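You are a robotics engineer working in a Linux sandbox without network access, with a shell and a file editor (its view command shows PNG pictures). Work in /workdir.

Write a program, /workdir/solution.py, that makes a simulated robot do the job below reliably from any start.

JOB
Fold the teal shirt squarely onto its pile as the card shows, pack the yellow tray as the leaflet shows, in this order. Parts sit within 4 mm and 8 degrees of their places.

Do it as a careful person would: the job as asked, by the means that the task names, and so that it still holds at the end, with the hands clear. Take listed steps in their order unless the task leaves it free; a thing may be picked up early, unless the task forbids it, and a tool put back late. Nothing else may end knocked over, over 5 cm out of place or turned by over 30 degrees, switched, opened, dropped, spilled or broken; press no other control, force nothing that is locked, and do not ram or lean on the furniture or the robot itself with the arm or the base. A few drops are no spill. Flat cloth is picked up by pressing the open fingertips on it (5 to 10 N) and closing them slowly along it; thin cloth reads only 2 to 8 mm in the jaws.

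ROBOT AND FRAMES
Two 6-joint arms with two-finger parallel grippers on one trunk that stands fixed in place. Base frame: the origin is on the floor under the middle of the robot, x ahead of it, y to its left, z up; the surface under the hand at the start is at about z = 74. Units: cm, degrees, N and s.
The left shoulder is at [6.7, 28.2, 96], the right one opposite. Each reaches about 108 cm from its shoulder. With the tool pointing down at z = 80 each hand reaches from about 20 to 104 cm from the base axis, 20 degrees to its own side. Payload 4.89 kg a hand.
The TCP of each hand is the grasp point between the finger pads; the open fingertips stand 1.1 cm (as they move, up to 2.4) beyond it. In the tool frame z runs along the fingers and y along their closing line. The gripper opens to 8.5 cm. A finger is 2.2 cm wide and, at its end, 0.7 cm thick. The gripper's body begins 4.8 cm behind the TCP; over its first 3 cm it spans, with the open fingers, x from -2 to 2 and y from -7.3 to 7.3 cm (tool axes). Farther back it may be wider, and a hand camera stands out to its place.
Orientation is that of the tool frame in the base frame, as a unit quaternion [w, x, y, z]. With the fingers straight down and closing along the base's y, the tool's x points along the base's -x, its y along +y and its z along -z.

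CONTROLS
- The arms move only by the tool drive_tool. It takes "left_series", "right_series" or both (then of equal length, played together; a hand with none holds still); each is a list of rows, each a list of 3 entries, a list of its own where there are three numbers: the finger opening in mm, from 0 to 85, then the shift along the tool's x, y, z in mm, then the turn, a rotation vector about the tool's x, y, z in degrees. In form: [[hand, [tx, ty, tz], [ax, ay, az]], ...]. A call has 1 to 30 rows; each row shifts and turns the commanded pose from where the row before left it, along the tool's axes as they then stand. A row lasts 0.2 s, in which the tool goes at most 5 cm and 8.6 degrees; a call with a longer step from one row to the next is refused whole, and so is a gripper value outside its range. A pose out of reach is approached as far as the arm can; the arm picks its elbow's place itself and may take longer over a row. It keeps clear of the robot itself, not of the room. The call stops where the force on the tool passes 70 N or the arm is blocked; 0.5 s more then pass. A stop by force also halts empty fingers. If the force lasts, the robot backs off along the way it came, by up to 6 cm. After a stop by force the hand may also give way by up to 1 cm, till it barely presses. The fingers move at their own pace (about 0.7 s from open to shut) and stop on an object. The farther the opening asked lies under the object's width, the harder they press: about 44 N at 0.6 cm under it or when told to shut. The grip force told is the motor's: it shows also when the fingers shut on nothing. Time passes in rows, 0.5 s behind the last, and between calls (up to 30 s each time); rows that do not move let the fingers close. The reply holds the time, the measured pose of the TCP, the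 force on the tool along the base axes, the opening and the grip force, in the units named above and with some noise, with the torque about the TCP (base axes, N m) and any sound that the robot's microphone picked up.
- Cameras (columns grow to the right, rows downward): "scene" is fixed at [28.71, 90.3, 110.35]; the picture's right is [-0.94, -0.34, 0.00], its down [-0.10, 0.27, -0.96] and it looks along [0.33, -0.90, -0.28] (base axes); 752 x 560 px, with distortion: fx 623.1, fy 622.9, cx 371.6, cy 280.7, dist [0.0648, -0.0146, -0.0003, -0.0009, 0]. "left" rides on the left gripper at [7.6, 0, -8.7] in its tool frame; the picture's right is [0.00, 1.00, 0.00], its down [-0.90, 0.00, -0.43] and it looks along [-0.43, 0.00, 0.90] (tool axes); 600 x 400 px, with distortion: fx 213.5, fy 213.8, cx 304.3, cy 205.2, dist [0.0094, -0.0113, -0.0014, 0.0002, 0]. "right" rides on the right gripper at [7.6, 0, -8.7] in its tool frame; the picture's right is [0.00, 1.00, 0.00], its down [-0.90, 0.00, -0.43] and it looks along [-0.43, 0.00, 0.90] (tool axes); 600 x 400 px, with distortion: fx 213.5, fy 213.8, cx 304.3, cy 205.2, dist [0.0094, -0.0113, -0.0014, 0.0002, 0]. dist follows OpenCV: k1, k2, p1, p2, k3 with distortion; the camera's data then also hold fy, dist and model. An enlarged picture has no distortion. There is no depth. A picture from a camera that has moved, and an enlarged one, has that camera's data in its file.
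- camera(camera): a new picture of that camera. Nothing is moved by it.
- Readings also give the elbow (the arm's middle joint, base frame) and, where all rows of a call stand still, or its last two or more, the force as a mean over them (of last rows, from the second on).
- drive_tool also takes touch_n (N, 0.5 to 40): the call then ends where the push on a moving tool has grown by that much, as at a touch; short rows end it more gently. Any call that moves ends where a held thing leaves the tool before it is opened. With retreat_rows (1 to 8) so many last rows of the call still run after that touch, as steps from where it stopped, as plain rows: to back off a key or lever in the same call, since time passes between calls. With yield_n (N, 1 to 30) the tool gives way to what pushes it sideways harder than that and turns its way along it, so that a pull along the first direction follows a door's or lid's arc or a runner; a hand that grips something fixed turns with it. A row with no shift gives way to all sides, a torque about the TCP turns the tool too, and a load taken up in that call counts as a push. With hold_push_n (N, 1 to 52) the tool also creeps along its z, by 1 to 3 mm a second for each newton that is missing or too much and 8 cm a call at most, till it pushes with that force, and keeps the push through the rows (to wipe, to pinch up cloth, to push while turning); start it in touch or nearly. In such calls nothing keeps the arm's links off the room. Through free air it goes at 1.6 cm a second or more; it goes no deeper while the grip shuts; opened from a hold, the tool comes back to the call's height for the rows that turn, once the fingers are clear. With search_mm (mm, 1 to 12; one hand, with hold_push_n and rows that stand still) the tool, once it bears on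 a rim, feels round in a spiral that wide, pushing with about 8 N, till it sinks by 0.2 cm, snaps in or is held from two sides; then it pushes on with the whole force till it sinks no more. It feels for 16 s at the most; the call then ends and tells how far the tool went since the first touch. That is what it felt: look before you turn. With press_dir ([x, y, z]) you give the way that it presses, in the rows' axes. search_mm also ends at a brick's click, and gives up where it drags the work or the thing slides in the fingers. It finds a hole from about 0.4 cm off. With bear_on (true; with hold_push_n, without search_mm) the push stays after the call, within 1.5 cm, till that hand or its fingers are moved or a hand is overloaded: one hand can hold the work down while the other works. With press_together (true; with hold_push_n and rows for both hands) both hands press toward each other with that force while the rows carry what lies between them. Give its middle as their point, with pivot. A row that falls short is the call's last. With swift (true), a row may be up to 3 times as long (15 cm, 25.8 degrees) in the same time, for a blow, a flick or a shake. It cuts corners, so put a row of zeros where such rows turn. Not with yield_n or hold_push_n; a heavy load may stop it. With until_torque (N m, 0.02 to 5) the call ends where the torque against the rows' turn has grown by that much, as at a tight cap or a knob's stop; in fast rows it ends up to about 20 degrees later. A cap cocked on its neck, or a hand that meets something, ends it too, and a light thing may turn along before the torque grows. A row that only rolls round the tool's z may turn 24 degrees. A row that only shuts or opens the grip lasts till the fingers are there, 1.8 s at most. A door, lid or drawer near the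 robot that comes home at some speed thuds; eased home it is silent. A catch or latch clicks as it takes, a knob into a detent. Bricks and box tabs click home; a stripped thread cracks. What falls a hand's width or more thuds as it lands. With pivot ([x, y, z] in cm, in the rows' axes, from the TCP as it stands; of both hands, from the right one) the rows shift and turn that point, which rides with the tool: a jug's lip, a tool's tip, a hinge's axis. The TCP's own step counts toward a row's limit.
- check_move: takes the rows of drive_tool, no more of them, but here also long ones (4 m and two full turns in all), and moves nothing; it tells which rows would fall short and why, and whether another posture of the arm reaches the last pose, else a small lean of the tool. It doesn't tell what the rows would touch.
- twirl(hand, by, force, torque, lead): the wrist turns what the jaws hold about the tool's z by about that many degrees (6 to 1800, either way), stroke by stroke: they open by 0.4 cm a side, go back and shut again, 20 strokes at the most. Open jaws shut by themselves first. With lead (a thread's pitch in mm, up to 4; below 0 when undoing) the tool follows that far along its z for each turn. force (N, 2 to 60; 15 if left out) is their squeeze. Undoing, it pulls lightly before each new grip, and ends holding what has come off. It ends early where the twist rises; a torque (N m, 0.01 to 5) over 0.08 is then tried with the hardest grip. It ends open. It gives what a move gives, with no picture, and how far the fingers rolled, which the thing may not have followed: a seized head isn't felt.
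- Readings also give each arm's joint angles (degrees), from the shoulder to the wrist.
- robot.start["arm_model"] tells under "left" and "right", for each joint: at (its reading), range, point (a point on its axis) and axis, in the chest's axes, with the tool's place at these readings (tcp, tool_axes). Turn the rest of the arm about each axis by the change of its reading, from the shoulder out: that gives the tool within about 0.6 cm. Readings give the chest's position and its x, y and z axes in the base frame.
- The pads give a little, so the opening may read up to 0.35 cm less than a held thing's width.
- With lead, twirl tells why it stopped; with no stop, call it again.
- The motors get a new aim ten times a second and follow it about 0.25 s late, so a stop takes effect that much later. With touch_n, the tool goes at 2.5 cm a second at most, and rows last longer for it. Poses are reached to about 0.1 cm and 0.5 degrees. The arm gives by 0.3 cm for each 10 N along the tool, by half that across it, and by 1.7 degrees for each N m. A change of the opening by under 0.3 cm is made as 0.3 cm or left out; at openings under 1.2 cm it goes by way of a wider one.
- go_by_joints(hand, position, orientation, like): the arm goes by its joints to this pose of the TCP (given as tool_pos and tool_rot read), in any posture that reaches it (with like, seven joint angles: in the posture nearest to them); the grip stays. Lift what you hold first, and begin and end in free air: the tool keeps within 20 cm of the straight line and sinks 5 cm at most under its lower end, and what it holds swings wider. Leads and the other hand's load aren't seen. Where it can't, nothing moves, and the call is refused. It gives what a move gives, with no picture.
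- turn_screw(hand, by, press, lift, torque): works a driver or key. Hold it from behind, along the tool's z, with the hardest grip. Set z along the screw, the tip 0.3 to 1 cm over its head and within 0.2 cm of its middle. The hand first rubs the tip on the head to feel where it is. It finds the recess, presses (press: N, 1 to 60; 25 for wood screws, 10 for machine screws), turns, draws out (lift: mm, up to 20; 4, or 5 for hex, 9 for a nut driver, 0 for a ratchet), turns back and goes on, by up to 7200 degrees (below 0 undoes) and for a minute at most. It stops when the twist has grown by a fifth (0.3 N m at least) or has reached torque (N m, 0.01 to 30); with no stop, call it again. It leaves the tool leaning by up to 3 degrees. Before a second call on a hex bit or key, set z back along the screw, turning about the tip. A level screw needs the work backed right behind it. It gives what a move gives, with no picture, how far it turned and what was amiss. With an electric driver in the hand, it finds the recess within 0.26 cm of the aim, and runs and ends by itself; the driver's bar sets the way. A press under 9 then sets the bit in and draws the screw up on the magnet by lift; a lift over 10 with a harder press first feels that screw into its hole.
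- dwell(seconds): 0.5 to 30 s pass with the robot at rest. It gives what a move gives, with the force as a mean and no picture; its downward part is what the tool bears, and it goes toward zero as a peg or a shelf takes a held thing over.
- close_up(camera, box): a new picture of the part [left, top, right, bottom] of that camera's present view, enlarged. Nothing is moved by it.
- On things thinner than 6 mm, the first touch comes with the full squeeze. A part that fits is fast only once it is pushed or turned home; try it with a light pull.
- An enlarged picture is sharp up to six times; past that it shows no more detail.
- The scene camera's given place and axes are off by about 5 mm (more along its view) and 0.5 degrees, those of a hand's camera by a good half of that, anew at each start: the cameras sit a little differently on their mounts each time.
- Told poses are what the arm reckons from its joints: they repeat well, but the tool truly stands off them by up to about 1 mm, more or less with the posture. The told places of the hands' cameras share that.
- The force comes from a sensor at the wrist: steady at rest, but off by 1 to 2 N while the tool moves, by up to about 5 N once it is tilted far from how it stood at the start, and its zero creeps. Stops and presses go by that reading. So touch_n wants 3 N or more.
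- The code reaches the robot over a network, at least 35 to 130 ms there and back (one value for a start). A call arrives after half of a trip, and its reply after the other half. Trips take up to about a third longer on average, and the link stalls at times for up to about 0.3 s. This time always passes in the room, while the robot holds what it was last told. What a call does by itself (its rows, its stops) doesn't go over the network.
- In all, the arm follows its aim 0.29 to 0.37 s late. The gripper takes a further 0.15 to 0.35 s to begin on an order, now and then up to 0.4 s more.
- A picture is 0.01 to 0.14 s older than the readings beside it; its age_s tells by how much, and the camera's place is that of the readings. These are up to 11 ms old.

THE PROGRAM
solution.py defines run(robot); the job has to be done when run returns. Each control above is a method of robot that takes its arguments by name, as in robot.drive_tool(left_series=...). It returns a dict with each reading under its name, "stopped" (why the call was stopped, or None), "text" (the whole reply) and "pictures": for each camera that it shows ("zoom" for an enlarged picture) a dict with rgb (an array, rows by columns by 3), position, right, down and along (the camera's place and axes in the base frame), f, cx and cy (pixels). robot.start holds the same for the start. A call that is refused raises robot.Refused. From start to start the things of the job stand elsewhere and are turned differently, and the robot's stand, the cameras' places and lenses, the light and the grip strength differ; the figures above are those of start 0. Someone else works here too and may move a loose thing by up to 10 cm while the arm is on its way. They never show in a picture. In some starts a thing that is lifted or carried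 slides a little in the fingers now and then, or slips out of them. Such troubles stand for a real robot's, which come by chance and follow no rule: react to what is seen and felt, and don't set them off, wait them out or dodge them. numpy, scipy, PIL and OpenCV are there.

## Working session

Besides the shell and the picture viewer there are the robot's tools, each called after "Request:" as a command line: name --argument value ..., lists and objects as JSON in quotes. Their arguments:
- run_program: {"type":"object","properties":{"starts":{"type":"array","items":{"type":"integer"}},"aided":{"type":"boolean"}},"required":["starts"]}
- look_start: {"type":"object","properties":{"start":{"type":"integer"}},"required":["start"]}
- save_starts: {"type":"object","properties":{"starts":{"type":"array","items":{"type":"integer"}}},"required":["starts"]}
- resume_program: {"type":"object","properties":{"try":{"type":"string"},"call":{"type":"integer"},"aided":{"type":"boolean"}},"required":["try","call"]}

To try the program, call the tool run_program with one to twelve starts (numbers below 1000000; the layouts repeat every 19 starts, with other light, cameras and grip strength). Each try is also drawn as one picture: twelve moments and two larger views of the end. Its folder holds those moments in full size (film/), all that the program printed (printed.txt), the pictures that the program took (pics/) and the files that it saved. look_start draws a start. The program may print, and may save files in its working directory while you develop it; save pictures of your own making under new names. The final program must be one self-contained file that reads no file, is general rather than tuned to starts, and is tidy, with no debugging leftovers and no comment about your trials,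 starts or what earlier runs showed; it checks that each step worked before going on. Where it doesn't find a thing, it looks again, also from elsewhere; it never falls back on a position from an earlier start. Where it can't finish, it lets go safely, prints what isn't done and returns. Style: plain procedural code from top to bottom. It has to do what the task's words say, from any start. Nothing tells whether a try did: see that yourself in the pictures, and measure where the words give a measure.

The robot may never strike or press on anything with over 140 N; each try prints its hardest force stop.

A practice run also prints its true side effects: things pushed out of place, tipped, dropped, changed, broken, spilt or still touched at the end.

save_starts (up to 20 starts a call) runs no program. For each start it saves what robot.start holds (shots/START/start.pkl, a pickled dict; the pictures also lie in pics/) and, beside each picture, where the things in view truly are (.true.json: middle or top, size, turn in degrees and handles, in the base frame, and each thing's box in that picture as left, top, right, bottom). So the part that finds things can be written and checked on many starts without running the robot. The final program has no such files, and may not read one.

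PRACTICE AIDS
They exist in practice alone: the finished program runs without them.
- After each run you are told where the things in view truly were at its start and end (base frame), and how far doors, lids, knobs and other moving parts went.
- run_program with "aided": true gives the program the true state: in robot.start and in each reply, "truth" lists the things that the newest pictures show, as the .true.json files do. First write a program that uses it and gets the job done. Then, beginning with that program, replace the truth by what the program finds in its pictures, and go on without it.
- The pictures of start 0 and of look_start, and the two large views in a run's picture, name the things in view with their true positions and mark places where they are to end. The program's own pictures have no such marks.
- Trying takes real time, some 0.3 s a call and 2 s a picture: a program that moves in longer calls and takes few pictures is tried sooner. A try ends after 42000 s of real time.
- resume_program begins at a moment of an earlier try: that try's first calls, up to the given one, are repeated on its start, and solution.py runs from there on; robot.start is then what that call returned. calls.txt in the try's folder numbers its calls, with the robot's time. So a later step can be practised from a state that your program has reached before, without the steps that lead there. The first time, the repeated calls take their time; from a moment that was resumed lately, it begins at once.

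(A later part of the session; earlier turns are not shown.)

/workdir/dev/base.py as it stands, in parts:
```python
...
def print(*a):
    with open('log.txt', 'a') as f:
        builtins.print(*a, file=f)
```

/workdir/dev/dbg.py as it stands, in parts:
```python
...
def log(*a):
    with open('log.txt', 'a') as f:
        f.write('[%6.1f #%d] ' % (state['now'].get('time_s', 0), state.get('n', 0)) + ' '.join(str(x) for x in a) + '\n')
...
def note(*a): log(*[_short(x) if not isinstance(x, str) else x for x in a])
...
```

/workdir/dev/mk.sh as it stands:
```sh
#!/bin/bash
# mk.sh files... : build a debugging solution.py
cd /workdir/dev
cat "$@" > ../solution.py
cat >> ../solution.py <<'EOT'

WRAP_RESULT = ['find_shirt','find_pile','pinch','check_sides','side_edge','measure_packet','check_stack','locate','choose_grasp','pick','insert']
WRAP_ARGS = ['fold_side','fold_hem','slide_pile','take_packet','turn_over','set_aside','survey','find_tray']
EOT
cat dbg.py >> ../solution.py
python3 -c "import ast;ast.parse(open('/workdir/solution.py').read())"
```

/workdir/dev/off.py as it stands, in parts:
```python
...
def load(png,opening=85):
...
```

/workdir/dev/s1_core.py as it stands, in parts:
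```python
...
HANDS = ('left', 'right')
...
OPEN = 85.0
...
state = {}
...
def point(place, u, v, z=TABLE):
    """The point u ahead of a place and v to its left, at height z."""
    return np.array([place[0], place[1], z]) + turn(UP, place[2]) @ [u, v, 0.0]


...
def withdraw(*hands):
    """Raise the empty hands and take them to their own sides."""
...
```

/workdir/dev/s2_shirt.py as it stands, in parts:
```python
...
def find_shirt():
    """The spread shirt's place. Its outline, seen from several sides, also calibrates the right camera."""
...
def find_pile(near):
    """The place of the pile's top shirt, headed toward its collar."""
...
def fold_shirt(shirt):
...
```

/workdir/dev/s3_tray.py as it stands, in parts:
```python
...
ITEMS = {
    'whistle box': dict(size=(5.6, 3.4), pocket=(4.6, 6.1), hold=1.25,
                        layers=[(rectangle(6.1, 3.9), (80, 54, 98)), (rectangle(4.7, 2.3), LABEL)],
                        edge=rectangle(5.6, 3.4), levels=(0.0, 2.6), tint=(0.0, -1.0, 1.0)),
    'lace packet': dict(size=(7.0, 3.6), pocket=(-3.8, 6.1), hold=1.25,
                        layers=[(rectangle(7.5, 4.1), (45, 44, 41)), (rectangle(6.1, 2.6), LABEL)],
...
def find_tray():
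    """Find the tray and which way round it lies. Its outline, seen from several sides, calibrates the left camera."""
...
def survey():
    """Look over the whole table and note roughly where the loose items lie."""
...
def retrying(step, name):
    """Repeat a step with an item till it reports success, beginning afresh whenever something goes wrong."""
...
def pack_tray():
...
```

```bash
cd /workdir/dev; cat s3_tray.py
```

```text
# ----------------------------------------------------- the tray and its items

TRAY = rectangle(17.0, 18.6)
TRAY_TOP = TABLE + 1.3
POCKET_FLOOR = TABLE + 0.3
YELLOW = (0.5, 0.5, -1.0)
LABEL = (158, 156, 152)

# In the leaflet's order. pocket: in the tray's frame; hold: height of the fingertips over the item's foot;
# layers: how it looks from above; edge, levels, tint: outline, heights and colour of its clearest edge.
ITEMS = {
    'whistle box': dict(size=(5.6, 3.4), pocket=(4.6, 6.1), hold=1.25,
                        layers=[(rectangle(6.1, 3.9), (80, 54, 98)), (rectangle(4.7, 2.3), LABEL)],
                        edge=rectangle(5.6, 3.4), levels=(0.0, 2.6), tint=(0.0, -1.0, 1.0)),
    'lace packet': dict(size=(7.0, 3.6), pocket=(-3.8, 6.1), hold=1.25,
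                        layers=[(rectangle(7.5, 4.1), (45, 44, 41)), (rectangle(6.1, 2.6), LABEL)],
                        edge=rectangle(7.0, 3.6), levels=(0.0, 2.4), tint=(-0.5, -0.5, 0.0)),
    'swim cap box': dict(size=(7.5, 4.8), pocket=(3.4, 0.0), hold=1.25,
                         layers=[(rectangle(8.0, 5.3), (160, 102, 116)), (rectangle(6.5, 3.3), LABEL)],
                         edge=rectangle(7.5, 4.8), levels=(0.0, 2.6), tint=(0.6, -1.5, 0.9)),
    'pin tin': dict(size=(3.8, 3.8), pocket=(-5.2, 0.0), hold=1.25,
                    layers=[(circle(3.8), (52, 92, 62))],
                    edge=circle(3.8), levels=(0.0, 2.6), tint=(-1.2, 1.0, 0.0)),
    'wristband': dict(size=(4.4, 4.4), pocket=(5.2, -6.3), hold=1.6,
                      layers=[(circle(4.4), (149, 85, 44)), (circle(2.3), (55, 40, 28))],
                      edge=circle(4.4), levels=(0.0, 3.2), tint=(1.0, -1.0, 0.0)),
    'sock roll': dict(size=(8.2, 4.6), pocket=(-3.1, -6.3), hold=1.3,
                      layers=[(rectangle(8.0, 4.5), (172, 170, 162)), (rectangle(3.4, 4.5), (42, 72, 117))],
                      edge=rectangle(3.4, 4.6), levels=(2.7, 3.0), tint=(-1.0, 0.0, 1.0)),
}


def is_round(name):
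    return ITEMS[name]['size'][0] == ITEMS[name]['size'][1]


def footprint(name):
    if name in ITEMS:
        return circle(ITEMS[name]['size'][0]) if is_round(name) else rectangle(*ITEMS[name]['size'])
    return {'tray': TRAY, 'shirt': SHIRT, 'pile': rectangle(27.0, 23.0)}[name]


def clearance(points, names):
    """The least distance between the points and those of these things whose places are known."""
    outlines = [outline_at(footprint(name), place).astype(np.float32) for name, place in state['things'].items() if name in names]
    return min([50.0] + [-cv2.pointPolygonTest(outline, (float(spot[0]), float(spot[1])), True)
                         for outline in outlines for spot in points])


def fit_tray(pictures, place, reaches_out, calibrate=False):
    return fit(pictures, YELLOW, along_outline(TRAY), (TABLE, TRAY_TOP), place, reaches_out, calibrate)


def pocket_shade(pictures, tray):
    """How much darker it is just inside the pockets than just outside, if the tray lies this way round."""
    shades = []
    for name, item in ITEMS.items():
        points, normals = placed(along_outline(footprint(name)), np.r_[point(tray, *item['pocket'])[:2], tray[2]])
        for picture in pictures:
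            inside, outside = sample(picture, np.stack([points - 0.1 * normals, points + 0.45 * normals]) + UP * TRAY_TOP)
            shades.append((outside - inside)[:, 0])
    return np.nanmean(np.concatenate(shades))


def spot_tray(picture, centre, halves):
    place, match = search(picture, [(TRAY, (185, 160, 52))], TRAY_TOP, centre, halves, range(0, 180, 4), 0.5)
    return place if match > 0.5 else None


def find_tray():
    """Find the tray and which way round it lies. Its outline, seen from several sides, calibrates the left camera."""
    for u, v in ((-12.0, 38.0), (2.0, 44.0), (-8.0, 20.0)):
        target = point(state['table'], u, v)
        place = spot_tray(look('left', target, 48.0), point(state['table'], -6.0, 32.0), (20.0, 26.0))
        if place is None:
            continue
        pictures = look_round('left', place, 28.0)
        fits = [fit_tray(pictures, place + [0, 0, quarter], (1.6, 0.8)) for quarter in (0, 90)]
        place, share = fit_tray(pictures, max(fits, key=lambda option: option[1])[0], (1.2, 0.6, 0.5), True)
        if share > 0.7:
            state['things']['tray'] = max((place, place + [0, 0, 180]), key=lambda tray: pocket_shade(pictures, tray))
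            return
    raise RuntimeError('the tray was not found')


def look_at_tray():
    """Bring the tray's place up to date; returns the picture."""
    for _ in range(3):
        tray = state['things']['tray']
        picture = look('left', tray, 27.0, ahead=8.0)
        place, share = fit_tray([picture], tray, (1.2, 0.5))
        if share > 0.6:
            state['things']['tray'] = place
            return picture
        find_tray()
    raise RuntimeError('the tray was lost from sight')


def spot_item(name, picture, centre, halves):
    """The rough place of an item near a centre and how well it matches, apart from where other items lie."""
    item = ITEMS[name]
    taken = [place for other, place in state['things'].items() if other in ITEMS and other != name]
    headings = [0] if is_round(name) else range(-90, 90, 12)
    return search(picture, item['layers'], TABLE + item['levels'][1], centre, halves, headings, 0.3, taken)


def fit_item(name, pictures, place, foot=TABLE, reaches_out=(0.9, 0.4)):
    item = ITEMS[name]
    fitted, share = fit(pictures, item['tint'], along_outline(item['edge'], 0.4, 0.3), np.add(foot, item['levels']), place, reaches_out)
    if is_round(name):
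        fitted = np.r_[fitted[:2], place[2]]
    return fitted, share


def lettering_heading(picture, place):
    """The direction in which the light lettering on the tin's lid runs."""
    points = grid((place[0], place[1], 0.0), 1.6, 1.6, TABLE + 2.6, 0.05)
    red = np.nan_to_num(sample(picture, points)[..., 0])
    red *= np.linalg.norm(points[..., :2] - place[:2], axis=-1) < 1.55
    letters = points[red > (np.median(red) + red.max()) / 2][:, :2]
    along = np.linalg.eigh(np.cov(letters.T))[1][:, 1] if len(letters) > 2 else (1.0, 0.0)
    return np.degrees(np.arctan2(along[1], along[0]))


def survey():
    """Look over the whole table and note roughly where the loose items lie."""
    views = []
    for hand, u, v in (('left', -10, 42), ('left', 10, 42), ('left', 0, 12), ('right', 0, -12), ('right', 12, -42), ('right', -8, -46)):
        views.append((look(hand, point(state['table'], u, v), 42.0), point(state['table'], 0.0, v)))
    loose = [name for name in ITEMS if name not in state['packed']]
    for name in loose:
        state['things'].pop(name, None)
    while loose:
        found = [(name, *spot_item(name, picture, centre, (28.0, 20.0))) for name in loose for picture, centre in views]
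        for name, place, match in sorted(found, key=lambda sighting: -sighting[2]):
            if name in loose and (match < 0.5 or clearance([place], ITEMS) > 1.0):
                loose.remove(name)
                if match >= 0.5:
                    state['things'][name] = place
            elif name in loose and match < 0.6:
                break


def hand_for(place):
    """The hand that takes what lies at a place: the left one, which packs, where it gets there upright."""
    return 'left' if place[1] > 8.0 or reaches('left', np.r_[place[:2], TABLE + 9.0], upright()) and place[1] > -14.0 else 'right'


def locate(name):
    """The exact place of a loose item, from straight above; it is looked for anew if it is gone."""
    for _ in range(5):
        if name not in state['things']:
            survey()
            continue
        expected = state['things'].pop(name)
        picture = look(hand_for(expected), expected, 24.0, ahead=3.0)
        place, match = spot_item(name, picture, expected, (13.0, 13.0))
        if match < 0.5:
            continue
        place, share = fit_item(name, [picture], place)
        if name == 'pin tin':
            place[2] = lettering_heading(picture, place)
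        if np.linalg.norm(place[:2] - expected[:2]) > 2.5:
            state['things'][name] = place
        elif share > 0.6:
            state['things'][name] = place
            return place
    raise RuntimeError(f'the {name} was not found')


def choose_grasp(hand, name, place):
    """The best way to take an item: as upright as the reach allows, and where the fingers have room."""
    length, width = ITEMS[name]['size']
    others = set(state['things']) - {name, 'shirt'}
    options = []
    for roll in range(0, 180, 15 if is_round(name) else 90):
        span = length if roll == 90 else width
        yaw = wrap(place[2] + roll, 180.0)
        room = clearance([point((place[0], place[1], yaw), u, v) for u in (-1.1, 1.1) for v in (-span / 2, span / 2)], others)
        for lean in sorted(range(-36, 37, 4), key=abs):
            axes = upright(yaw, lean, yaw)
            position = tip_at(point(place, 0.0, 0.0, TABLE + ITEMS[name]['hold']), axes, 10 * span)[0]
            if span < 7.6 and reaches(hand, position, axes) and reaches(hand, position + UP * 7.5, axes):
                cost = abs(lean) + 25 * (span > width) + 40 * max(0.0, 2.3 - room) + abs(yaw) / 30
                options.append(dict(cost=cost, position=position, axes=axes, yaw=yaw, span=span, fit_to_pack=lean == 0 and span == width,
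                                    wide=min(OPEN, 10 * span + 20 * np.clip(room - 1.7, 0.35, 1.0))))
                break
    if not options:
        raise RuntimeError(f'the {name} lies out of reach')
    return min(options, key=lambda option: option['cost'])


def grips(hand):
    return state['now'][hand + '_finger_force'] > 6.0


def pick(hand, name, place, grasp):
    """Take an item; returns how it is held."""
    position, axes, wide = grasp['position'], grasp['axes'], grasp['wide']
    over = position + UP * (4.8 - ITEMS[name]['hold'])
    move({hand: [within_reach(hand, over + UP * 3.5, axes, wide), (over, axes, wide)]})
    seen, share = fit_item(name, [photograph(hand)], place)
    if share < 0.3 or np.linalg.norm(seen[:2] - place[:2]) > 0.6:
        raise RuntimeError(f'the {name} has been moved')
    if descend({hand: [(position, axes, wide)]}, 5) > 0.3:
        raise RuntimeError(f'the fingers came down on something beside the {name}')
    drive({hand: [(position, axes, 10 * grasp['span'] - 3.0)] * 2})
    if not grips(hand) or abs(opening_of(hand) / 10 - grasp['span']) > 0.5:
        raise RuntimeError(f'the {name} was not gripped')
    position, axes = pose(hand)
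    place = np.r_[point((place[0], place[1], grasp['yaw']), 0.0, (point(place, 0, 0, position[2]) - position) @ -axes[:, 1])[:2],
                  place[2] if is_round(name) else grasp['yaw'] + 90.0 * round((place[2] - grasp['yaw']) / 90.0)]
    seen, share = fit_item(name, [photograph(hand)], place)
    return dict(name=name, axes=grasp['axes'], yaw=grasp['yaw'], heading=place[2], offset=(point(place, 0, 0) - position) @ axes,
                sighted=(point(seen, 0, 0) - position) @ axes)


def bringing(hand, held, place, z):
    """The waypoint that has a held item stand at a place, with its foot at height z."""
    axes = turn(UP, place[2] - held['heading']) @ held['axes']
    return point(place, 0.0, 0.0, z) - axes @ held['offset'], axes, state['grip'][hand]


def carry(hand, held, place, height):
    """Lift a held item till its foot is so high over the table, and take it to over a place."""
    goal = bringing(hand, held, place, TABLE + height)
    position, axes = pose(hand)
    move({hand: [(np.r_[position[:2], goal[0][2]], axes, goal[2]), goal]}, 3.6)
    if not grips(hand):
        raise RuntimeError(f'the {held["name"]} slipped out of the fingers')


def open_and_rise(hand, wider):
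    position, axes = pose(hand)
    opening = min(OPEN, opening_of(hand) + wider)
    move({hand: [(position, axes, opening)] * 2 + [(position + UP * 2.5, axes, opening),
                                                   within_reach(hand, position + UP * 8.0, axes, opening)]}, 1.6)


def set_aside(hand, held, wish, for_left):
    """Put a held item down on a free spot near a wished one, with for_left where the left hand gets it upright."""
    name = held['name']
    others = set(state['things']) - {name}
    spots = []
    for spot in grid(state['table'], 16.0, 52.0, TABLE, 2.0).reshape(-1, 3):
        position, axes, _ = bringing(hand, held, (spot[0], spot[1], held['heading']), TABLE + 8.0)
        if reaches(hand, position + UP * 2, axes) and (not for_left or hand_for(spot + [3.0, -3.0, 0.0]) == 'left'
                                                       and reaches('left', spot + [2.0, 0.0, 10.0], upright())):
            spots.append((np.linalg.norm(spot[:2] - wish[:2]) + 12 * max(0.0, 8.0 - clearance([spot], others)), *spot[:2]))
    place = np.r_[min(spots)[1:], held['heading']]
    carry(hand, held, place, 4.8 if hand == 'left' else 7.5)
    state['things'][name] = place
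    move({hand: [bringing(hand, held, place, TABLE + 1.2)]})
    descend({hand: [bringing(hand, held, place, TABLE - 0.05)]}, 4, 0.25)
    open_and_rise(hand, 16.0)


def insert(held):
    """Lower the item that the left hand holds into its pocket; returns whether it went in."""
    name, tray = held['name'], state['things']['tray']
    heading = held['heading'] + wrap(tray[2] - held['heading'] + held['yaw'], 180.0) - held['yaw']
    pocket = np.r_[point(tray, *ITEMS[name]['pocket'])[:2], heading]
    carry('left', held, pocket, 4.6)
    picture = photograph('left')
    position, axes = pose('left')
    expected = position + axes @ held['sighted']
    seen, share = fit_item(name, [picture], np.r_[expected[:2], heading], expected[2], (1.5, 0.8, 0.4))
    slide = (point(seen, 0, 0, expected[2]) - expected) @ axes[:, 0]
    moved, tray_share = fit_tray([picture], tray, (0.6,))
    note('slide', slide, share, 'tray', moved - tray, tray_share)
    if share > 0.25 and abs(slide) > 0.08:
        held['offset'] = held['offset'] + [slide, 0.0, 0.0]
    if tray_share < 0.12:
        return False
    move({'left': [bringing('left', held, pocket, TRAY_TOP + 2.6)]})
    floor = bringing('left', held, pocket, POCKET_FLOOR - 0.1)
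    short = descend({'left': [bringing('left', held, pocket, TRAY_TOP + 0.4)]}, 4)
    short = descend({'left': [floor]}, 4, 0.2) if short < 0.3 else 9.0
    note('short', short, state['now']['left_force'])
    if 0.5 < short < 1.6:
        drive({'left': [pose('left') + (floor[2],)] * 3}, hold_push_n=6, search_mm=4)
        short = pose('left')[0][2] - floor[0][2]
        note('searched', short, pose('left')[0] - floor[0])
    if short > 0.5:
        return False
    state['things'][name] = pocket
    open_and_rise('left', 7.0)
    return True


def sits_in_pocket(name, picture):
    tray = state['things']['tray']
    pocket = np.r_[point(tray, *ITEMS[name]['pocket'])[:2], tray[2]]
    seen, share = fit_item(name, [picture], pocket, POCKET_FLOOR, (0.7, 0.4))
    note('sits', name, seen - pocket, share)
    return share > 0.5 and np.linalg.norm(seen[:2] - pocket[:2]) < 0.35 and abs(seen[2] - pocket[2]) < 6.0


def let_go():
    """Lower whatever the hands hold till it rests, open them and take them clear."""
    for hand in HANDS:
        position, axes = pose(hand)
        if grips(hand):
            descend({hand: [(np.r_[position[:2], TABLE + 2.0], axes, state['grip'][hand])]}, 5)
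        if grips(hand) or pose(hand)[0][2] < TABLE + 8.0:
            open_and_rise(hand, 12.0)


def retrying(step, name):
    """Repeat a step with an item till it reports success, beginning afresh whenever something goes wrong."""
    reason = 'it would not go into its place'
    for _ in range(7):
        try:
            if step(name):
                return
        except RuntimeError as trouble:
            reason = str(trouble)
            note('trouble', reason)
            let_go()
    raise RuntimeError(f'{name}: {reason}')


def pack_step(name):
    """Put an item into its pocket or, if the left hand can't take it from where it lies, within easy reach."""
    place = locate(name)
    hand = hand_for(place)
    grasp = choose_grasp(hand, name, place)
    held = pick(hand, name, place, grasp)
    if hand == 'left' and grasp['fit_to_pack'] and insert(held):
        if sits_in_pocket(name, look_at_tray()):
            state['packed'].append(name)
        return name in state['packed']
    set_aside(hand, held, np.array([place[0], max(place[1], 2.0)]), True)
    look_at_tray()
    return False


def make_room_step(name):
    """Move an item off if it lies where the fingers have to pinch the shirt; returns whether it is clear."""
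    shirt = state['things']['shirt']
    grabs = [point(shirt, u + along, v * side) for u, v in SIDE_GRABS for side in (1, -1) for along in (-2.0, 0.0, 1.5)]
    if clearance(grabs, [name]) > 4.0:
        return True
    place = locate(name)
    if clearance(grabs, [name]) > 2.3:
        return True
    hand = hand_for(place)
    set_aside(hand, pick(hand, name, place, choose_grasp(hand, name, place)), place, False)
    return True


def pack_tray():
    for _ in range(3):
        look_at_tray()
        for name in ITEMS:
            if name not in state['packed']:
                retrying(pack_step, name)
        picture = look_at_tray()
        state['packed'] = [name for name in ITEMS if sits_in_pocket(name, picture)]
        if len(state['packed']) == len(ITEMS):
            return
    raise RuntimeError('an item does not stay in its pocket')
```

```bash
cd /workdir/dev; cat > t_run3.py <<'EOF'


def run(robot):
    state.update(robot=robot, now=dict(robot.start), grip={hand: OPEN for hand in HANDS},
                 mount={hand: np.zeros(6) for hand in HANDS}, things={}, packed=[])
    withdraw(*HANDS)
    shirt = state['things']['shirt'] = find_shirt()
    state['table'] = np.r_[shirt[:2], 0.0]
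    find_pile(point(shirt, -10.0, -39.0))
    find_tray()
    survey()
    note('things', state['things'])
    for name in ITEMS:
        retrying(make_room_step, name)
    if FOLD:
        fold_shirt(shirt)
    pack_tray()
    withdraw(*HANDS)
EOF
echo "FOLD = False" > f0.py; echo "FOLD = True" > f1.py
./mk.sh s1_core.py s2_shirt.py s3_tray.py t_run3.py f0.py; python3 - <<'EOF'
import pickle
T=pickle.load(open('/workdir/tmp/allT.pkl','rb'))
print(type(T), list(T)[:3] if isinstance(T,dict) else len(T))
k=list(T)[0]
print(T[k] if not isinstance(T[k],dict) else list(T[k].items())[:3])
EOF
```

```text
<class 'dict'> [0, 1, 2]
[('teal sports shirt', {'name': 'teal sports shirt', 'centre': [62.4, -15.0, 74.2], 'corners': [[39.2, -31.7, 74.2], [73.9, -40.3, 74.3], [73.9, 10.2, 74.3], [39.3, 1.6, 74.2]], 'top_z': 74.8, 'own_corners': [[39.2, -31.7, 74.2], [39.3, 1.6, 74.2], [73.9, 10.2, 74.3], [73.9, -40.3, 74.3]], 'lies_open': 1.0, 'neck': [82.7, -15.0, 74.2], 'box': [-45, 8, 202, 269]}), ('sports tray', {'name': 'sports tray', 'centre': [47.6, 21.1, 74.6], 'size': [17.0, 18.6, 1.3], 'yaw': -91.0, 'tilt': 0, 'foot_top_z': [74.0, 75.3], 'box': [157, -6, 292, 147]}), ('sock roll', {'name': 'sock roll', 'centre': [68.7, 17.0, 75.7], 'size': [8.2, 4.6, 3.4], 'yaw': 85.0, 'tilt': 0, 'foot_top_z': [74.0, 77.4], 'box': [202, 197, 249, 225]})]
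```

Request:
run_program --starts '[3]'

```text
start 3: the program ran to its end; ended at 401 s after 272 calls; force stops 0; side effects: none; picture: runs/014_start3/film.png
truly, at the start (base frame, cm): teal sports shirt middle [67.4, 5.0, 74.2], its own corners (two of the hem, then the upper outer ends) [[44.3, -11.7, 74.2], [44.3, 21.6, 74.2], [78.9, 30.2, 74.3], [78.9, -20.2, 74.3]], the middle of its top edge [87.7, 5.0, 74.2], 100% lying open; sports tray middle [56.1, 39.2, 74.6], turned 25.0 degrees; sock roll middle [73.9, 37.7, 75.7], turned 88.0 degrees; wristband middle [75.2, 49.0, 75.6], turned 49.0 degrees; pin tin middle [73.2, 60.9, 75.3], turned -150.0 degrees; swim cap box middle [82.6, 36.4, 75.3], turned 150.0 degrees; lace packet middle [82.6, -42.4, 75.2], turned 26.0 degrees; whistle box middle [83.1, -29.8, 75.3], turned -91.0 degrees; folded sports shirt middle [60.9, -32.5, 77.1], turned -84.0 degrees; folded sports shirt middle [60.9, -31.8, 75.0], turned -87.0 degrees; tray leaflet middle [98.9, 44.3, 87.3], turned -89.0 degrees
truly, at the end (base frame, cm): teal sports shirt middle [67.4, 5.0, 74.2], its own corners (two of the hem, then the upper outer ends) [[44.3, -11.7, 74.2], [44.3, 21.6, 74.2], [78.9, 30.2, 74.3], [78.9, -20.2, 74.3]], the middle of its top edge [87.7, 5.0, 74.2], 100% lying open; sports tray middle [56.3, 39.3, 74.6], turned 25.0 degrees; sock roll middle [56.1, 32.2, 76.1], turned 25.0 degrees; wristband middle [63.6, 35.8, 76.0], turned 70.0 degrees; pin tin middle [51.6, 37.2, 75.7], turned -153.0 degrees; swim cap box middle [59.5, 40.8, 75.7], turned -156.0 degrees; lace packet middle [50.9, 43.5, 76.1], turned 24.0 degrees; whistle box middle [58.0, 46.8, 75.7], turned -156.0 degrees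; folded sports shirt middle [60.9, -32.5, 77.1], turned -84.0 degrees; folded sports shirt middle [60.9, -31.8, 75.0], turned -87.0 degrees; folding card middle [100.2, -15.5, 87.3], turned -89.0 degrees
EXC RuntimeError('wristband: the wristband has been moved')
```

```bash
cd /workdir; cut -c1-260 runs/014_start3/log.txt | grep -v "picture {"
```

```text
[  16.6 #11] < find_shirt [67.45  5.   -0.07] open 85.3 85.3 cpu 0.5
[  19.5 #13] < find_pile [ 60.21 -32.45   5.35] open 85.3 85.3 cpu 0.3
[  19.5 #13] > find_tray ()
[  32.9 #24] < find_tray None open 85.3 85.3 cpu 0.7
[  32.9 #24] > survey ()
[  52.8 #37] < survey None open 85.3 85.3 cpu 5.7
[  52.8 #37] things {shirt: [67.45  5.   -0.07], pile: [ 60.21 -32.45   5.35], tray: [56.09 39.15 25.02], wristband: [75.15 48.9   0.  ], sock roll: [ 73.65  37.8  -90.  ], pin tin: [73.05 60.6   0.  ], whistle box: [ 82.95 -30.   -90.  ], swim cap box: [ 82.3
[  62.4 #40] < locate [ 73.84  37.74 -92.32] open 85.3 85.3 cpu 0.1
[  69.3 #45] < locate [ 83.21 -29.76 -91.42] open 85.3 85.3 cpu 0.1
[  69.3 #45] < choose_grasp {cost: 2.95, position: [ 83.21 -29.76  77.6 ], yaw: 88.58, span: 3.40, fit_to_pack: True, wide: 54.00} open 85.3 85.3 cpu 0.0
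[  77.8 #50] < pick {name: whistle box, yaw: 88.58, heading: -91.42, offset: [-0.06  0.02  3.58], sighted: [-0.24  0.07  3.58]} open 85.3 33.7 cpu 0.0
[  77.8 #50] > set_aside (right, {name: whistle box, yaw: 88.58, heading: -91.42, offset: [-0.06  0.02  3.58], sighted: [-0.24  0.07  3.58]}, [83.21  2.  ], True)
[  88.5 #54] < set_aside None open 85.3 50.0 cpu 0.1
[  95.5 #59] < locate [ 63.44  26.95 -91.34] open 85.3 83.3 cpu 0.1
[  95.5 #59] < choose_grasp {cost: 2.96, position: [63.44 26.95 77.6 ], yaw: 88.66, span: 3.40, fit_to_pack: True, wide: 54.00} open 85.3 83.3 cpu 0.0
[ 102.0 #64] < pick {name: whistle box, yaw: 88.66, heading: -91.34, offset: [-0.05  0.01  3.61], sighted: [-0.01 -0.04  3.61]} open 33.7 83.3 cpu 0.0
[ 104.7 #66] slide -0.01 0.33 tray [-0.01  0.02  0.14] 0.45
[ 109.7 #69] NOTE drive_tool stopped in row 8 (left hand): the force on the tool changed by as much as was asked; the commanded pose now lies on the row's line, as far along as the tool got ["stopped in row 8 (left hand): the force on the tool changed by as mu
[ 109.7 #69] short 0.19 (-0.80, -0.10, 2.60)
[ 112.2 #70] < insert True open 41.1 83.3 cpu 0.0
[ 113.5 #72] sits whistle box [ 0.02  0.03 -0.33] 1.00
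[ 117.8 #75] < locate [ 82.82 -42.4   25.92] open 85.3 83.3 cpu 0.1
[ 117.8 #75] < choose_grasp {cost: 0.86, position: [ 82.82 -42.4   77.58], yaw: 25.92, span: 3.60, fit_to_pack: True, wide: 56.00} open 85.3 83.3 cpu 0.0
[ 123.6 #80] < pick {name: lace packet, yaw: 25.92, heading: 25.92, offset: [0.01 0.01 3.54], sighted: [-0.01  0.04  3.54]} open 85.3 35.7 cpu 0.0
[ 123.6 #80] > set_aside (right, {name: lace packet, yaw: 25.92, heading: 25.92, offset: [0.01 0.01 3.54], sighted: [-0.01  0.04  3.54]}, [82.82  2.  ], True)
[ 132.5 #83] NOTE drive_tool stopped in row 6 (right hand): the force on the tool changed by as much as was asked; the commanded pose now lies on the row's line, as far along as the tool got ["stopped in row 6 (right hand): the force on the tool changed by as 
[ 135.2 #84] < set_aside None open 85.3 52.0 cpu 0.1
[ 142.1 #89] < locate [63.23 26.9  25.94] open 85.3 85.3 cpu 0.1
[ 142.1 #89] < choose_grasp {cost: 0.86, position: [63.23 26.9  77.58], yaw: 25.94, span: 3.60, fit_to_pack: True, wide: 56.00} open 85.3 85.3 cpu 0.0
[ 147.9 #94] < pick {name: lace packet, yaw: 25.94, heading: 25.94, offset: [0.03 0.   3.54], sighted: [ 0.03 -0.06  3.54]} open 35.7 85.3 cpu 0.0
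[ 150.3 #96] slide 0.88 0.50 tray [0.13 0.14 0.28] 0.45
[ 154.3 #99] NOTE drive_tool stopped in row 4 (left hand): the force on the tool changed by as much as was asked; the commanded pose now lies on the row's line, as far along as the tool got ["stopped in row 4 (left hand): the force on the tool changed by as mu
[ 154.3 #99] short 1.06 (-0.50, -0.60, 1.00)
[ 171.6 #100] NOTE drive_tool None ['the left tool went since the first touch: [-0.02, 0.05, -0.61]']
[ 171.6 #100] searched 0.36 [-0.04  0.04  0.36]
[ 174.1 #101] < insert True open 43.2 85.3 cpu 0.0
[ 176.2 #103] sits lace packet [-0.09  0.14  1.87] 0.74
[ 178.3 #105] < locate [ 82.62  36.38 -30.06] open 85.3 85.3 cpu 0.1
[ 178.3 #105] < choose_grasp {cost: 1.00, position: [82.62 36.38 77.41], yaw: -30.06, span: 4.80, fit_to_pack: True, wide: 68.00} open 85.3 85.3 cpu 0.0
[ 185.0 #110] < pick {name: swim cap box, yaw: -30.06, heading: -30.06, offset: [-0.05  0.01  3.41], sighted: [-0.04 -0.01  3.41]} open 47.6 85.3 cpu 0.0
[ 187.7 #112] slide 0.08 0.43 tray [0.05 0.01 0.09] 0.36
[ 192.9 #115] NOTE drive_tool stopped in row 8 (left hand): the force on the tool changed by as much as was asked; the commanded pose now lies on the row's line, as far along as the tool got ["stopped in row 8 (left hand): the force on the tool changed by as m
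[ 192.9 #115] short 0.20 (0.10, -0.60, 1.00)
[ 195.6 #116] < insert True open 54.7 85.3 cpu 0.0
[ 196.9 #118] sits swim cap box [ 0.08 -0.01  0.19] 1.00
[ 199.1 #120] < locate [  73.22   60.85 -152.93] open 85.3 85.3 cpu 0.0
[ 199.1 #120] < choose_grasp {cost: 0.10, position: [73.22 60.85 77.56], yaw: -2.93, span: 3.80, fit_to_pack: True, wide: 58.00} open 85.3 85.3 cpu 0.0
[ 203.8 #125] < pick {name: pin tin, yaw: -2.93, heading: -152.93, offset: [0.09 0.01 3.59], sighted: [0.09 0.01 3.59]} open 38.1 85.3 cpu 0.0
[ 206.8 #127] slide 0.00 0.00 tray [ 0.18  0.05 -0.02] 0.38
[ 211.7 #130] NOTE drive_tool stopped in row 8 (left hand): the force on the tool changed by as much as was asked; the commanded pose now lies on the row's line, as far along as the tool got ["stopped in row 8 (left hand): the force on the tool changed by as m
[ 211.7 #130] short 0.21 (-0.50, -0.50, 2.30)
[ 214.4 #131] < insert True open 45.6 85.3 cpu 0.0
[ 215.7 #133] sits pin tin [0.04 0.02 0.  ] 1.00
[ 217.4 #135] < locate [75.15 48.96  0.  ] open 85.3 85.3 cpu 0.0
[ 217.4 #135] < choose_grasp {cost: 0.00, position: [75.15 48.96 77.83], yaw: 0.00, span: 4.40, fit_to_pack: True, wide: 64.00} open 85.3 85.3 cpu 0.0
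[ 221.9 #140] < pick {name: wristband, yaw: 0.00, heading: 0.00, offset: [0.   0.   3.83], sighted: [0.   0.   3.83]} open 43.9 85.3 cpu 0.0
[ 224.1 #142] slide 0.00 0.00 tray [ 0.14 -0.07 -0.1 ] 0.36
[ 229.1 #145] NOTE drive_tool stopped in row 8 (left hand): the force on the tool changed by as much as was asked; the commanded pose now lies on the row's line, as far along as the tool got ["stopped in row 8 (left hand): the force on the tool changed by as m
[ 229.1 #145] short 0.24 (0.40, 0.90, 1.40)
[ 231.7 #146] < insert True open 50.7 85.3 cpu 0.0
[ 233.6 #148] sits wristband [0.07 0.01 0.  ] 0.62
[ 235.5 #150] < locate [ 73.87  37.74 -92.39] open 84.7 85.3 cpu 0.1
[ 235.5 #150] < choose_grasp {cost: 2.92, position: [73.87 37.74 77.49], yaw: 87.61, span: 4.60, fit_to_pack: True, wide: 66.00} open 84.7 85.3 cpu 0.0
[ 242.3 #155] < pick {name: sock roll, yaw: 87.61, heading: -92.39, offset: [ 0.04 -0.03  3.51], sighted: [ 0.04 -0.03  3.51]} open 45.9 85.3 cpu 0.0
[ 245.0 #157] slide 0.00 0.00 tray [ 0.05 -0.02 -0.08] 0.33
[ 250.4 #160] NOTE drive_tool stopped in row 8 (left hand): the force on the tool changed by as much as was asked; the commanded pose now lies on the row's line, as far along as the tool got ["stopped in row 8 (left hand): the force on the tool changed by as m
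[ 250.4 #160] short 0.18 (0.10, 0.00, 1.50)
[ 253.0 #161] < insert True open 53.7 85.3 cpu 0.0
[ 254.3 #163] sits sock roll [-0.09  0.38  0.31] 0.80
[ 256.3 #165] < locate [56.21 32.33 25.02] open 85.3 85.3 cpu 0.2
[ 256.3 #165] < choose_grasp {cost: 304.26, position: [56.21 32.33 77.49], yaw: 25.02, span: 4.60, fit_to_pack: True, wide: 53.00} open 85.3 85.3 cpu 0.0
[ 262.7 #170] < pick {name: sock roll, yaw: 25.02, heading: 25.02, offset: [ 0.05 -0.02  3.53], sighted: [ 0.05 -0.02  3.53]} open 45.9 85.3 cpu 0.0
[ 264.1 #172] slide 0.00 0.00 tray [ 0.09  0.03 -0.11] 0.33
[ 269.0 #175] short 0.06 (-0.30, -0.10, 0.60)
[ 271.7 #176] < insert True open 53.0 85.3 cpu 0.0
[ 272.9 #178] sits sock roll [-0.17  0.38 -0.25] 0.80
[ 274.9 #180] < locate [56.13 32.3  24.33] open 85.3 85.3 cpu 0.1
[ 274.9 #180] < choose_grasp {cost: 304.58, position: [56.13 32.3  77.49], yaw: 24.33, span: 4.60, fit_to_pack: True, wide: 53.00} open 85.3 85.3 cpu 0.0
[ 280.8 #185] < pick {name: sock roll, yaw: 24.33, heading: 24.33, offset: [-0.05  0.    3.59], sighted: [-0.05  0.    3.59]} open 45.9 85.3 cpu 0.0
[ 282.1 #187] slide 0.00 0.00 tray [0.03 0.07 0.35] 0.33
[ 287.0 #190] short 0.01 (-0.30, -0.30, 1.20)
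[ 289.6 #191] < insert True open 53.0 85.3 cpu 0.0
[ 290.9 #193] sits sock roll [-0.16  0.35  0.16] 0.80
[ 292.9 #195] < locate [56.16 32.27 24.37] open 84.7 85.3 cpu 0.1
[ 292.9 #195] < choose_grasp {cost: 302.64, position: [56.16 32.27 77.49], yaw: 24.37, span: 4.60, fit_to_pack: True, wide: 53.00} open 84.7 85.3 cpu 0.0
[ 299.4 #200] < pick {name: sock roll, yaw: 24.37, heading: 24.37, offset: [-0.04 -0.    3.49], sighted: [-0.04 -0.    3.49]} open 45.9 85.3 cpu 0.0
[ 300.8 #201] NOTE drive_tool stopped in row 3 (left hand): the held thing left the tool; the commanded pose is now the measured one ['stopped in row 3 (left hand): the held thing left the tool; the commanded pose is now the measured one']
[ 300.8 #201] trouble the sock roll slipped out of the fingers
[ 302.0 #203] < locate [56.2  32.22 24.87] open 85.3 85.3 cpu 0.1
[ 302.0 #203] < choose_grasp {cost: 300.72, position: [56.2  32.22 77.49], yaw: 24.87, span: 4.60, fit_to_pack: True, wide: 53.00} open 85.3 85.3 cpu 0.0
[ 306.8 #208] < pick {name: sock roll, yaw: 24.87, heading: 24.87, offset: [0.03 0.02 3.51], sighted: [0.03 0.02 3.51]} open 45.9 85.3 cpu 0.0
[ 308.2 #210] slide 0.00 0.00 tray [0.08 0.07 0.3 ] 0.33
[ 313.0 #213] short 0.01 (0.10, -0.90, 1.20)
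[ 315.7 #214] < insert True open 53.0 85.3 cpu 0.0
[ 316.9 #216] sits sock roll [-0.18  0.24  0.38] 0.83
[ 317.9 #218] sits whistle box [ 0.03  0.03 -0.34] 0.97
[ 317.9 #218] sits lace packet [-0.08  0.13  1.91] 0.74
[ 317.9 #218] sits swim cap box [ 0.11 -0.02 -0.02] 1.00
[ 317.9 #218] sits pin tin [0.04 0.01 0.  ] 1.00
[ 317.9 #218] sits wristband [ 0.06 -0.01  0.  ] 0.00
[ 317.9 #218] sits sock roll [-0.1   0.06  0.24] 0.80
[ 320.3 #222] < locate [63.71 35.76  0.  ] open 85.3 85.3 cpu 0.0
[ 320.3 #222] < choose_grasp {cost: 197.44, position: [63.71 35.76 77.83], yaw: -30.00, span: 4.40, fit_to_pack: True, wide: 51.00} open 85.3 85.3 cpu 0.0
[ 325.4 #226] trouble the wristband was not gripped
[ 329.4 #229] > survey ()
[ 348.3 #242] < survey None open 84.7 85.3 cpu 0.2
[ 351.0 #244] < locate [ 60.82 -37.28   0.  ] open 84.7 85.3 cpu 0.3
[ 351.0 #244] < choose_grasp {cost: 412.55, position: [ 60.82 -37.28  77.83], yaw: -90.00, span: 4.40, fit_to_pack: True, wide: 51.00} open 84.7 85.3 cpu 0.0
[ 354.1 #246] trouble the wristband has been moved
[ 359.7 #249] < locate [ 60.71 -37.42   0.  ] open 84.7 83.0 cpu 0.0
[ 359.7 #249] < choose_grasp {cost: 407.21, position: [ 60.71 -37.42  77.83], yaw: -90.00, span: 4.40, fit_to_pack: True, wide: 51.00} open 84.7 83.0 cpu 0.0
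[ 362.8 #251] trouble the wristband has been moved
[ 368.4 #254] < locate [ 60.79 -37.46   0.  ] open 84.7 85.3 cpu 0.0
[ 368.4 #254] < choose_grasp {cost: 405.39, position: [ 60.79 -37.46  77.83], yaw: -90.00, span: 4.40, fit_to_pack: True, wide: 51.00} open 84.7 85.3 cpu 0.0
[ 371.7 #256] trouble the wristband has been moved
[ 377.3 #259] < locate [ 60.76 -37.41   0.  ] open 84.7 85.3 cpu 0.0
[ 377.3 #259] < choose_grasp {cost: 407.75, position: [ 60.76 -37.41  77.83], yaw: -90.00, span: 4.40, fit_to_pack: True, wide: 51.00} open 84.7 85.3 cpu 0.0
[ 380.6 #261] trouble the wristband has been moved
[ 386.4 #264] < locate [ 60.77 -37.46   0.  ] open 84.7 85.3 cpu 0.0
[ 386.4 #264] < choose_grasp {cost: 405.46, position: [ 60.77 -37.46  77.83], yaw: -90.00, span: 4.40, fit_to_pack: True, wide: 51.00} open 84.7 85.3 cpu 0.0
[ 389.5 #266] trouble the wristband has been moved
[ 395.1 #269] < locate [ 60.75 -37.4    0.  ] open 84.7 83.6 cpu 0.0
[ 395.1 #269] < choose_grasp {cost: 407.84, position: [ 60.75 -37.4   77.83], yaw: -90.00, span: 4.40, fit_to_pack: True, wide: 51.00} open 84.7 83.6 cpu 0.0
[ 398.3 #271] trouble the wristband has been moved
[ 401.0 #272] Traceback (most recent call last):
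  File "solution.py", line 1127, in run
    _run(robot)
    ~~~~^^^^^^^
  File "solution.py", line 1076, in run
    pack_tray()
    ~~~~~~~~~^^
  File "solution.py", line 1054, in pack_tray
    retrying(pack_step, name)
    ~~~~~~~~^^^^^^^^^^^^^^^^^
  File "solution.py", line 1017, in retrying
    raise RuntimeError(f'{name}: {reason}')
RuntimeError: wristband: the wristband has been moved

[ 401.0 #272] mount {'left': array([-0.46,  0.15,  0.24,  0.19,  0.51,  0.  ]), 'right': array([0.03, 0.3 , 0.55, 0.5 , 0.54, 0.03])}
```

View /workdir/runs/014_start3/film.png

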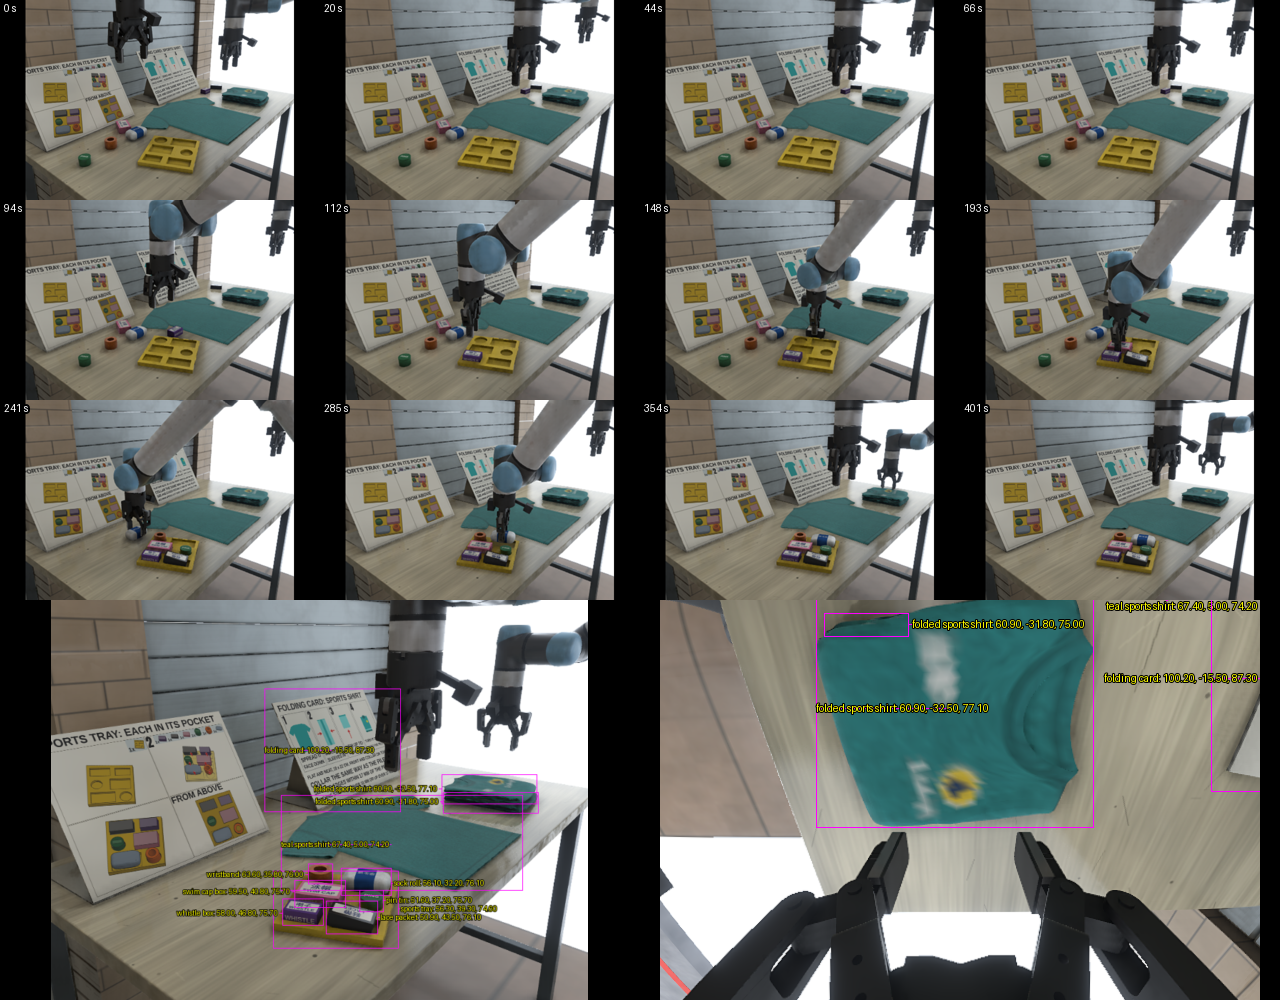

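```bash
cd /workdir; ls runs/014_start3/pics | grep png | tr '\n' ' '; cat dev/mont.py; cat dev/off.py; sed -n 90,104p runs/014_start3/calls.txt | cut -c1-200
```

```text
000_left.png 000_right.png 000_scene.png 003_right.png 006_right.png 008_right.png 011_right.png 013_right.png 016_right.png 019_left.png 022_left.png 024_left.png 026_left.png 029_left.png 031_left.png 034_left.png 036_left.png 040_right.png 043_right.png 045_right.png 049_left.png 051_left.png 055_right.png 058_right.png 061_right.png 071_left.png 073_left.png 076_left.png 079_left.png 082_left.png 089_left.png 092_right.png 095_right.png 098_right.png 107_left.png 109_left.png 111_left.png 115_left.png 117_left.png 125_left.png 127_left.png 130_left.png 133_left.png 135_left.png 142_left.png 144_left.png 146_left.png 150_left.png 152_left.png 159_left.png 161_left.png 163_left.png 166_left.png 168_left.png 175_left.png 177_left.png 179_left.png 183_left.png 185_left.png 192_left.png 194_left.png 196_left.png 199_left.png 201_left.png 208_left.png 210_left.png 212_left.png 215_left.png 217_left.png 224_left.png 226_left.png 228_left.png 231_left.png 235_left.png 237_left.png 240_left.png 242_left.png 249_left.png 251_left.png 253_left.png 255_left.png 257_left.png 262_left.png 264_left.png 267_left.png 269_left.png 272_right.png 274_right.png 276_right.png 278_right.png 281_right.png 284_right.png 286_right.png 289_right.png 291_right.png 295_right.png 297_right.png 300_right.png 302_right.png 306_right.png 308_right.png import sys,cv2,glob,numpy as np,os
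# mont.py out cols width files...
out,cols,w=sys.argv[1],int(sys.argv[2]),int(sys.argv[3])
ims=[]
for f in sys.argv[4:]:
    im=cv2.imread(f); im=cv2.resize(im,(w,int(im.shape[0]*w/im.shape[1])),interpolation=cv2.INTER_AREA)
    t=f.split('/'); t=(t[-2].split('_')[-1] if len(t)>1 else '')+' '+t[-1][:-4]
    cv2.putText(im,t,(4,16),0,.5,(0,0,255),1,cv2.LINE_AA); ims.append(im)
h=max(i.shape[0] for i in ims)
ims=[np.pad(i,((0,h-i.shape[0]),(0,0),(0,0))) for i in ims]
while len(ims)%cols: ims.append(ims[0]*0)
cv2.imwrite(out,np.vstack([np.hstack(ims[k:k+cols]) for k in range(0,len(ims),cols)]))
"""offline access to the program's functions"""
import json, cv2, numpy as np, pickle, glob, sys
np.set_printoptions(precision=2, suppress=True, linewidth=200)
def program(files):
    G={}
    exec(''.join(open('/workdir/dev/'+f).read() for f in files),G)
    G['state'].update(mount={h:np.zeros(6) for h in ('left','right')})
    return G
def load(png,opening=85):
    j=json.load(open(png[:-4]+'.json'))
    pic={k:(np.array(v) if isinstance(v,list) else v) for k,v in j.items()}
    pic['rgb']=cv2.imread(png)[:,:,::-1].astype(np.float32)
    pic['hand']='left' if 'left' in png.split('/')[-1] else 'right'
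    C=np.column_stack([pic['right'],pic['down'],pic['along']])
    s,c=0.43/np.hypot(.43,.9),0.9/np.hypot(.43,.9)
    M=np.column_stack([[0,1,0],[-c,0,-s],[-s,0,c]])
    R=C@M.T
    pic['tool']=(pic['position']-R@[7.6,0,-8.7],R); pic['opening']=opening
    return pic
90 143.9 s drive_tool
91 144.0 s camera
92 146.3 s drive_tool
93 147.9 s drive_tool
94 148.0 s camera
95 150.3 s drive_tool
96 150.3 s camera
97 151.2 s drive_tool
98 152.9 s drive_tool
99 154.3 s drive_tool
100 171.6 s drive_tool
101 174.1 s drive_tool
102 176.2 s drive_tool
103 176.2 s camera
104 178.3 s drive_tool
```

```bash
cd /workdir; cat > dev/pics.py <<'EOF'
import sys,re,glob,subprocess
def picmap(run):
    calls=[int(m.group(1)) for l in open(run+'/log.txt') for m in [re.match(r'\[\s*[\d.]+ #(\d+)\] picture',l)] if m]
    files=sorted(f for f in glob.glob(run+'/pics/*.png') if '/000_' not in f)
    return dict(zip(calls,files))
if __name__=='__main__':
    # pics.py RUN cols width calls...
    m=picmap('/workdir/runs/'+sys.argv[1])
    subprocess.run(['python3','/workdir/dev/mont.py','/workdir/tmp/m.png',sys.argv[2],sys.argv[3]]+[m[int(c)] for c in sys.argv[4:]])
EOF
python3 dev/pics.py 014_start3 2 800 94 96 103 218
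```

```text
(no output)
```

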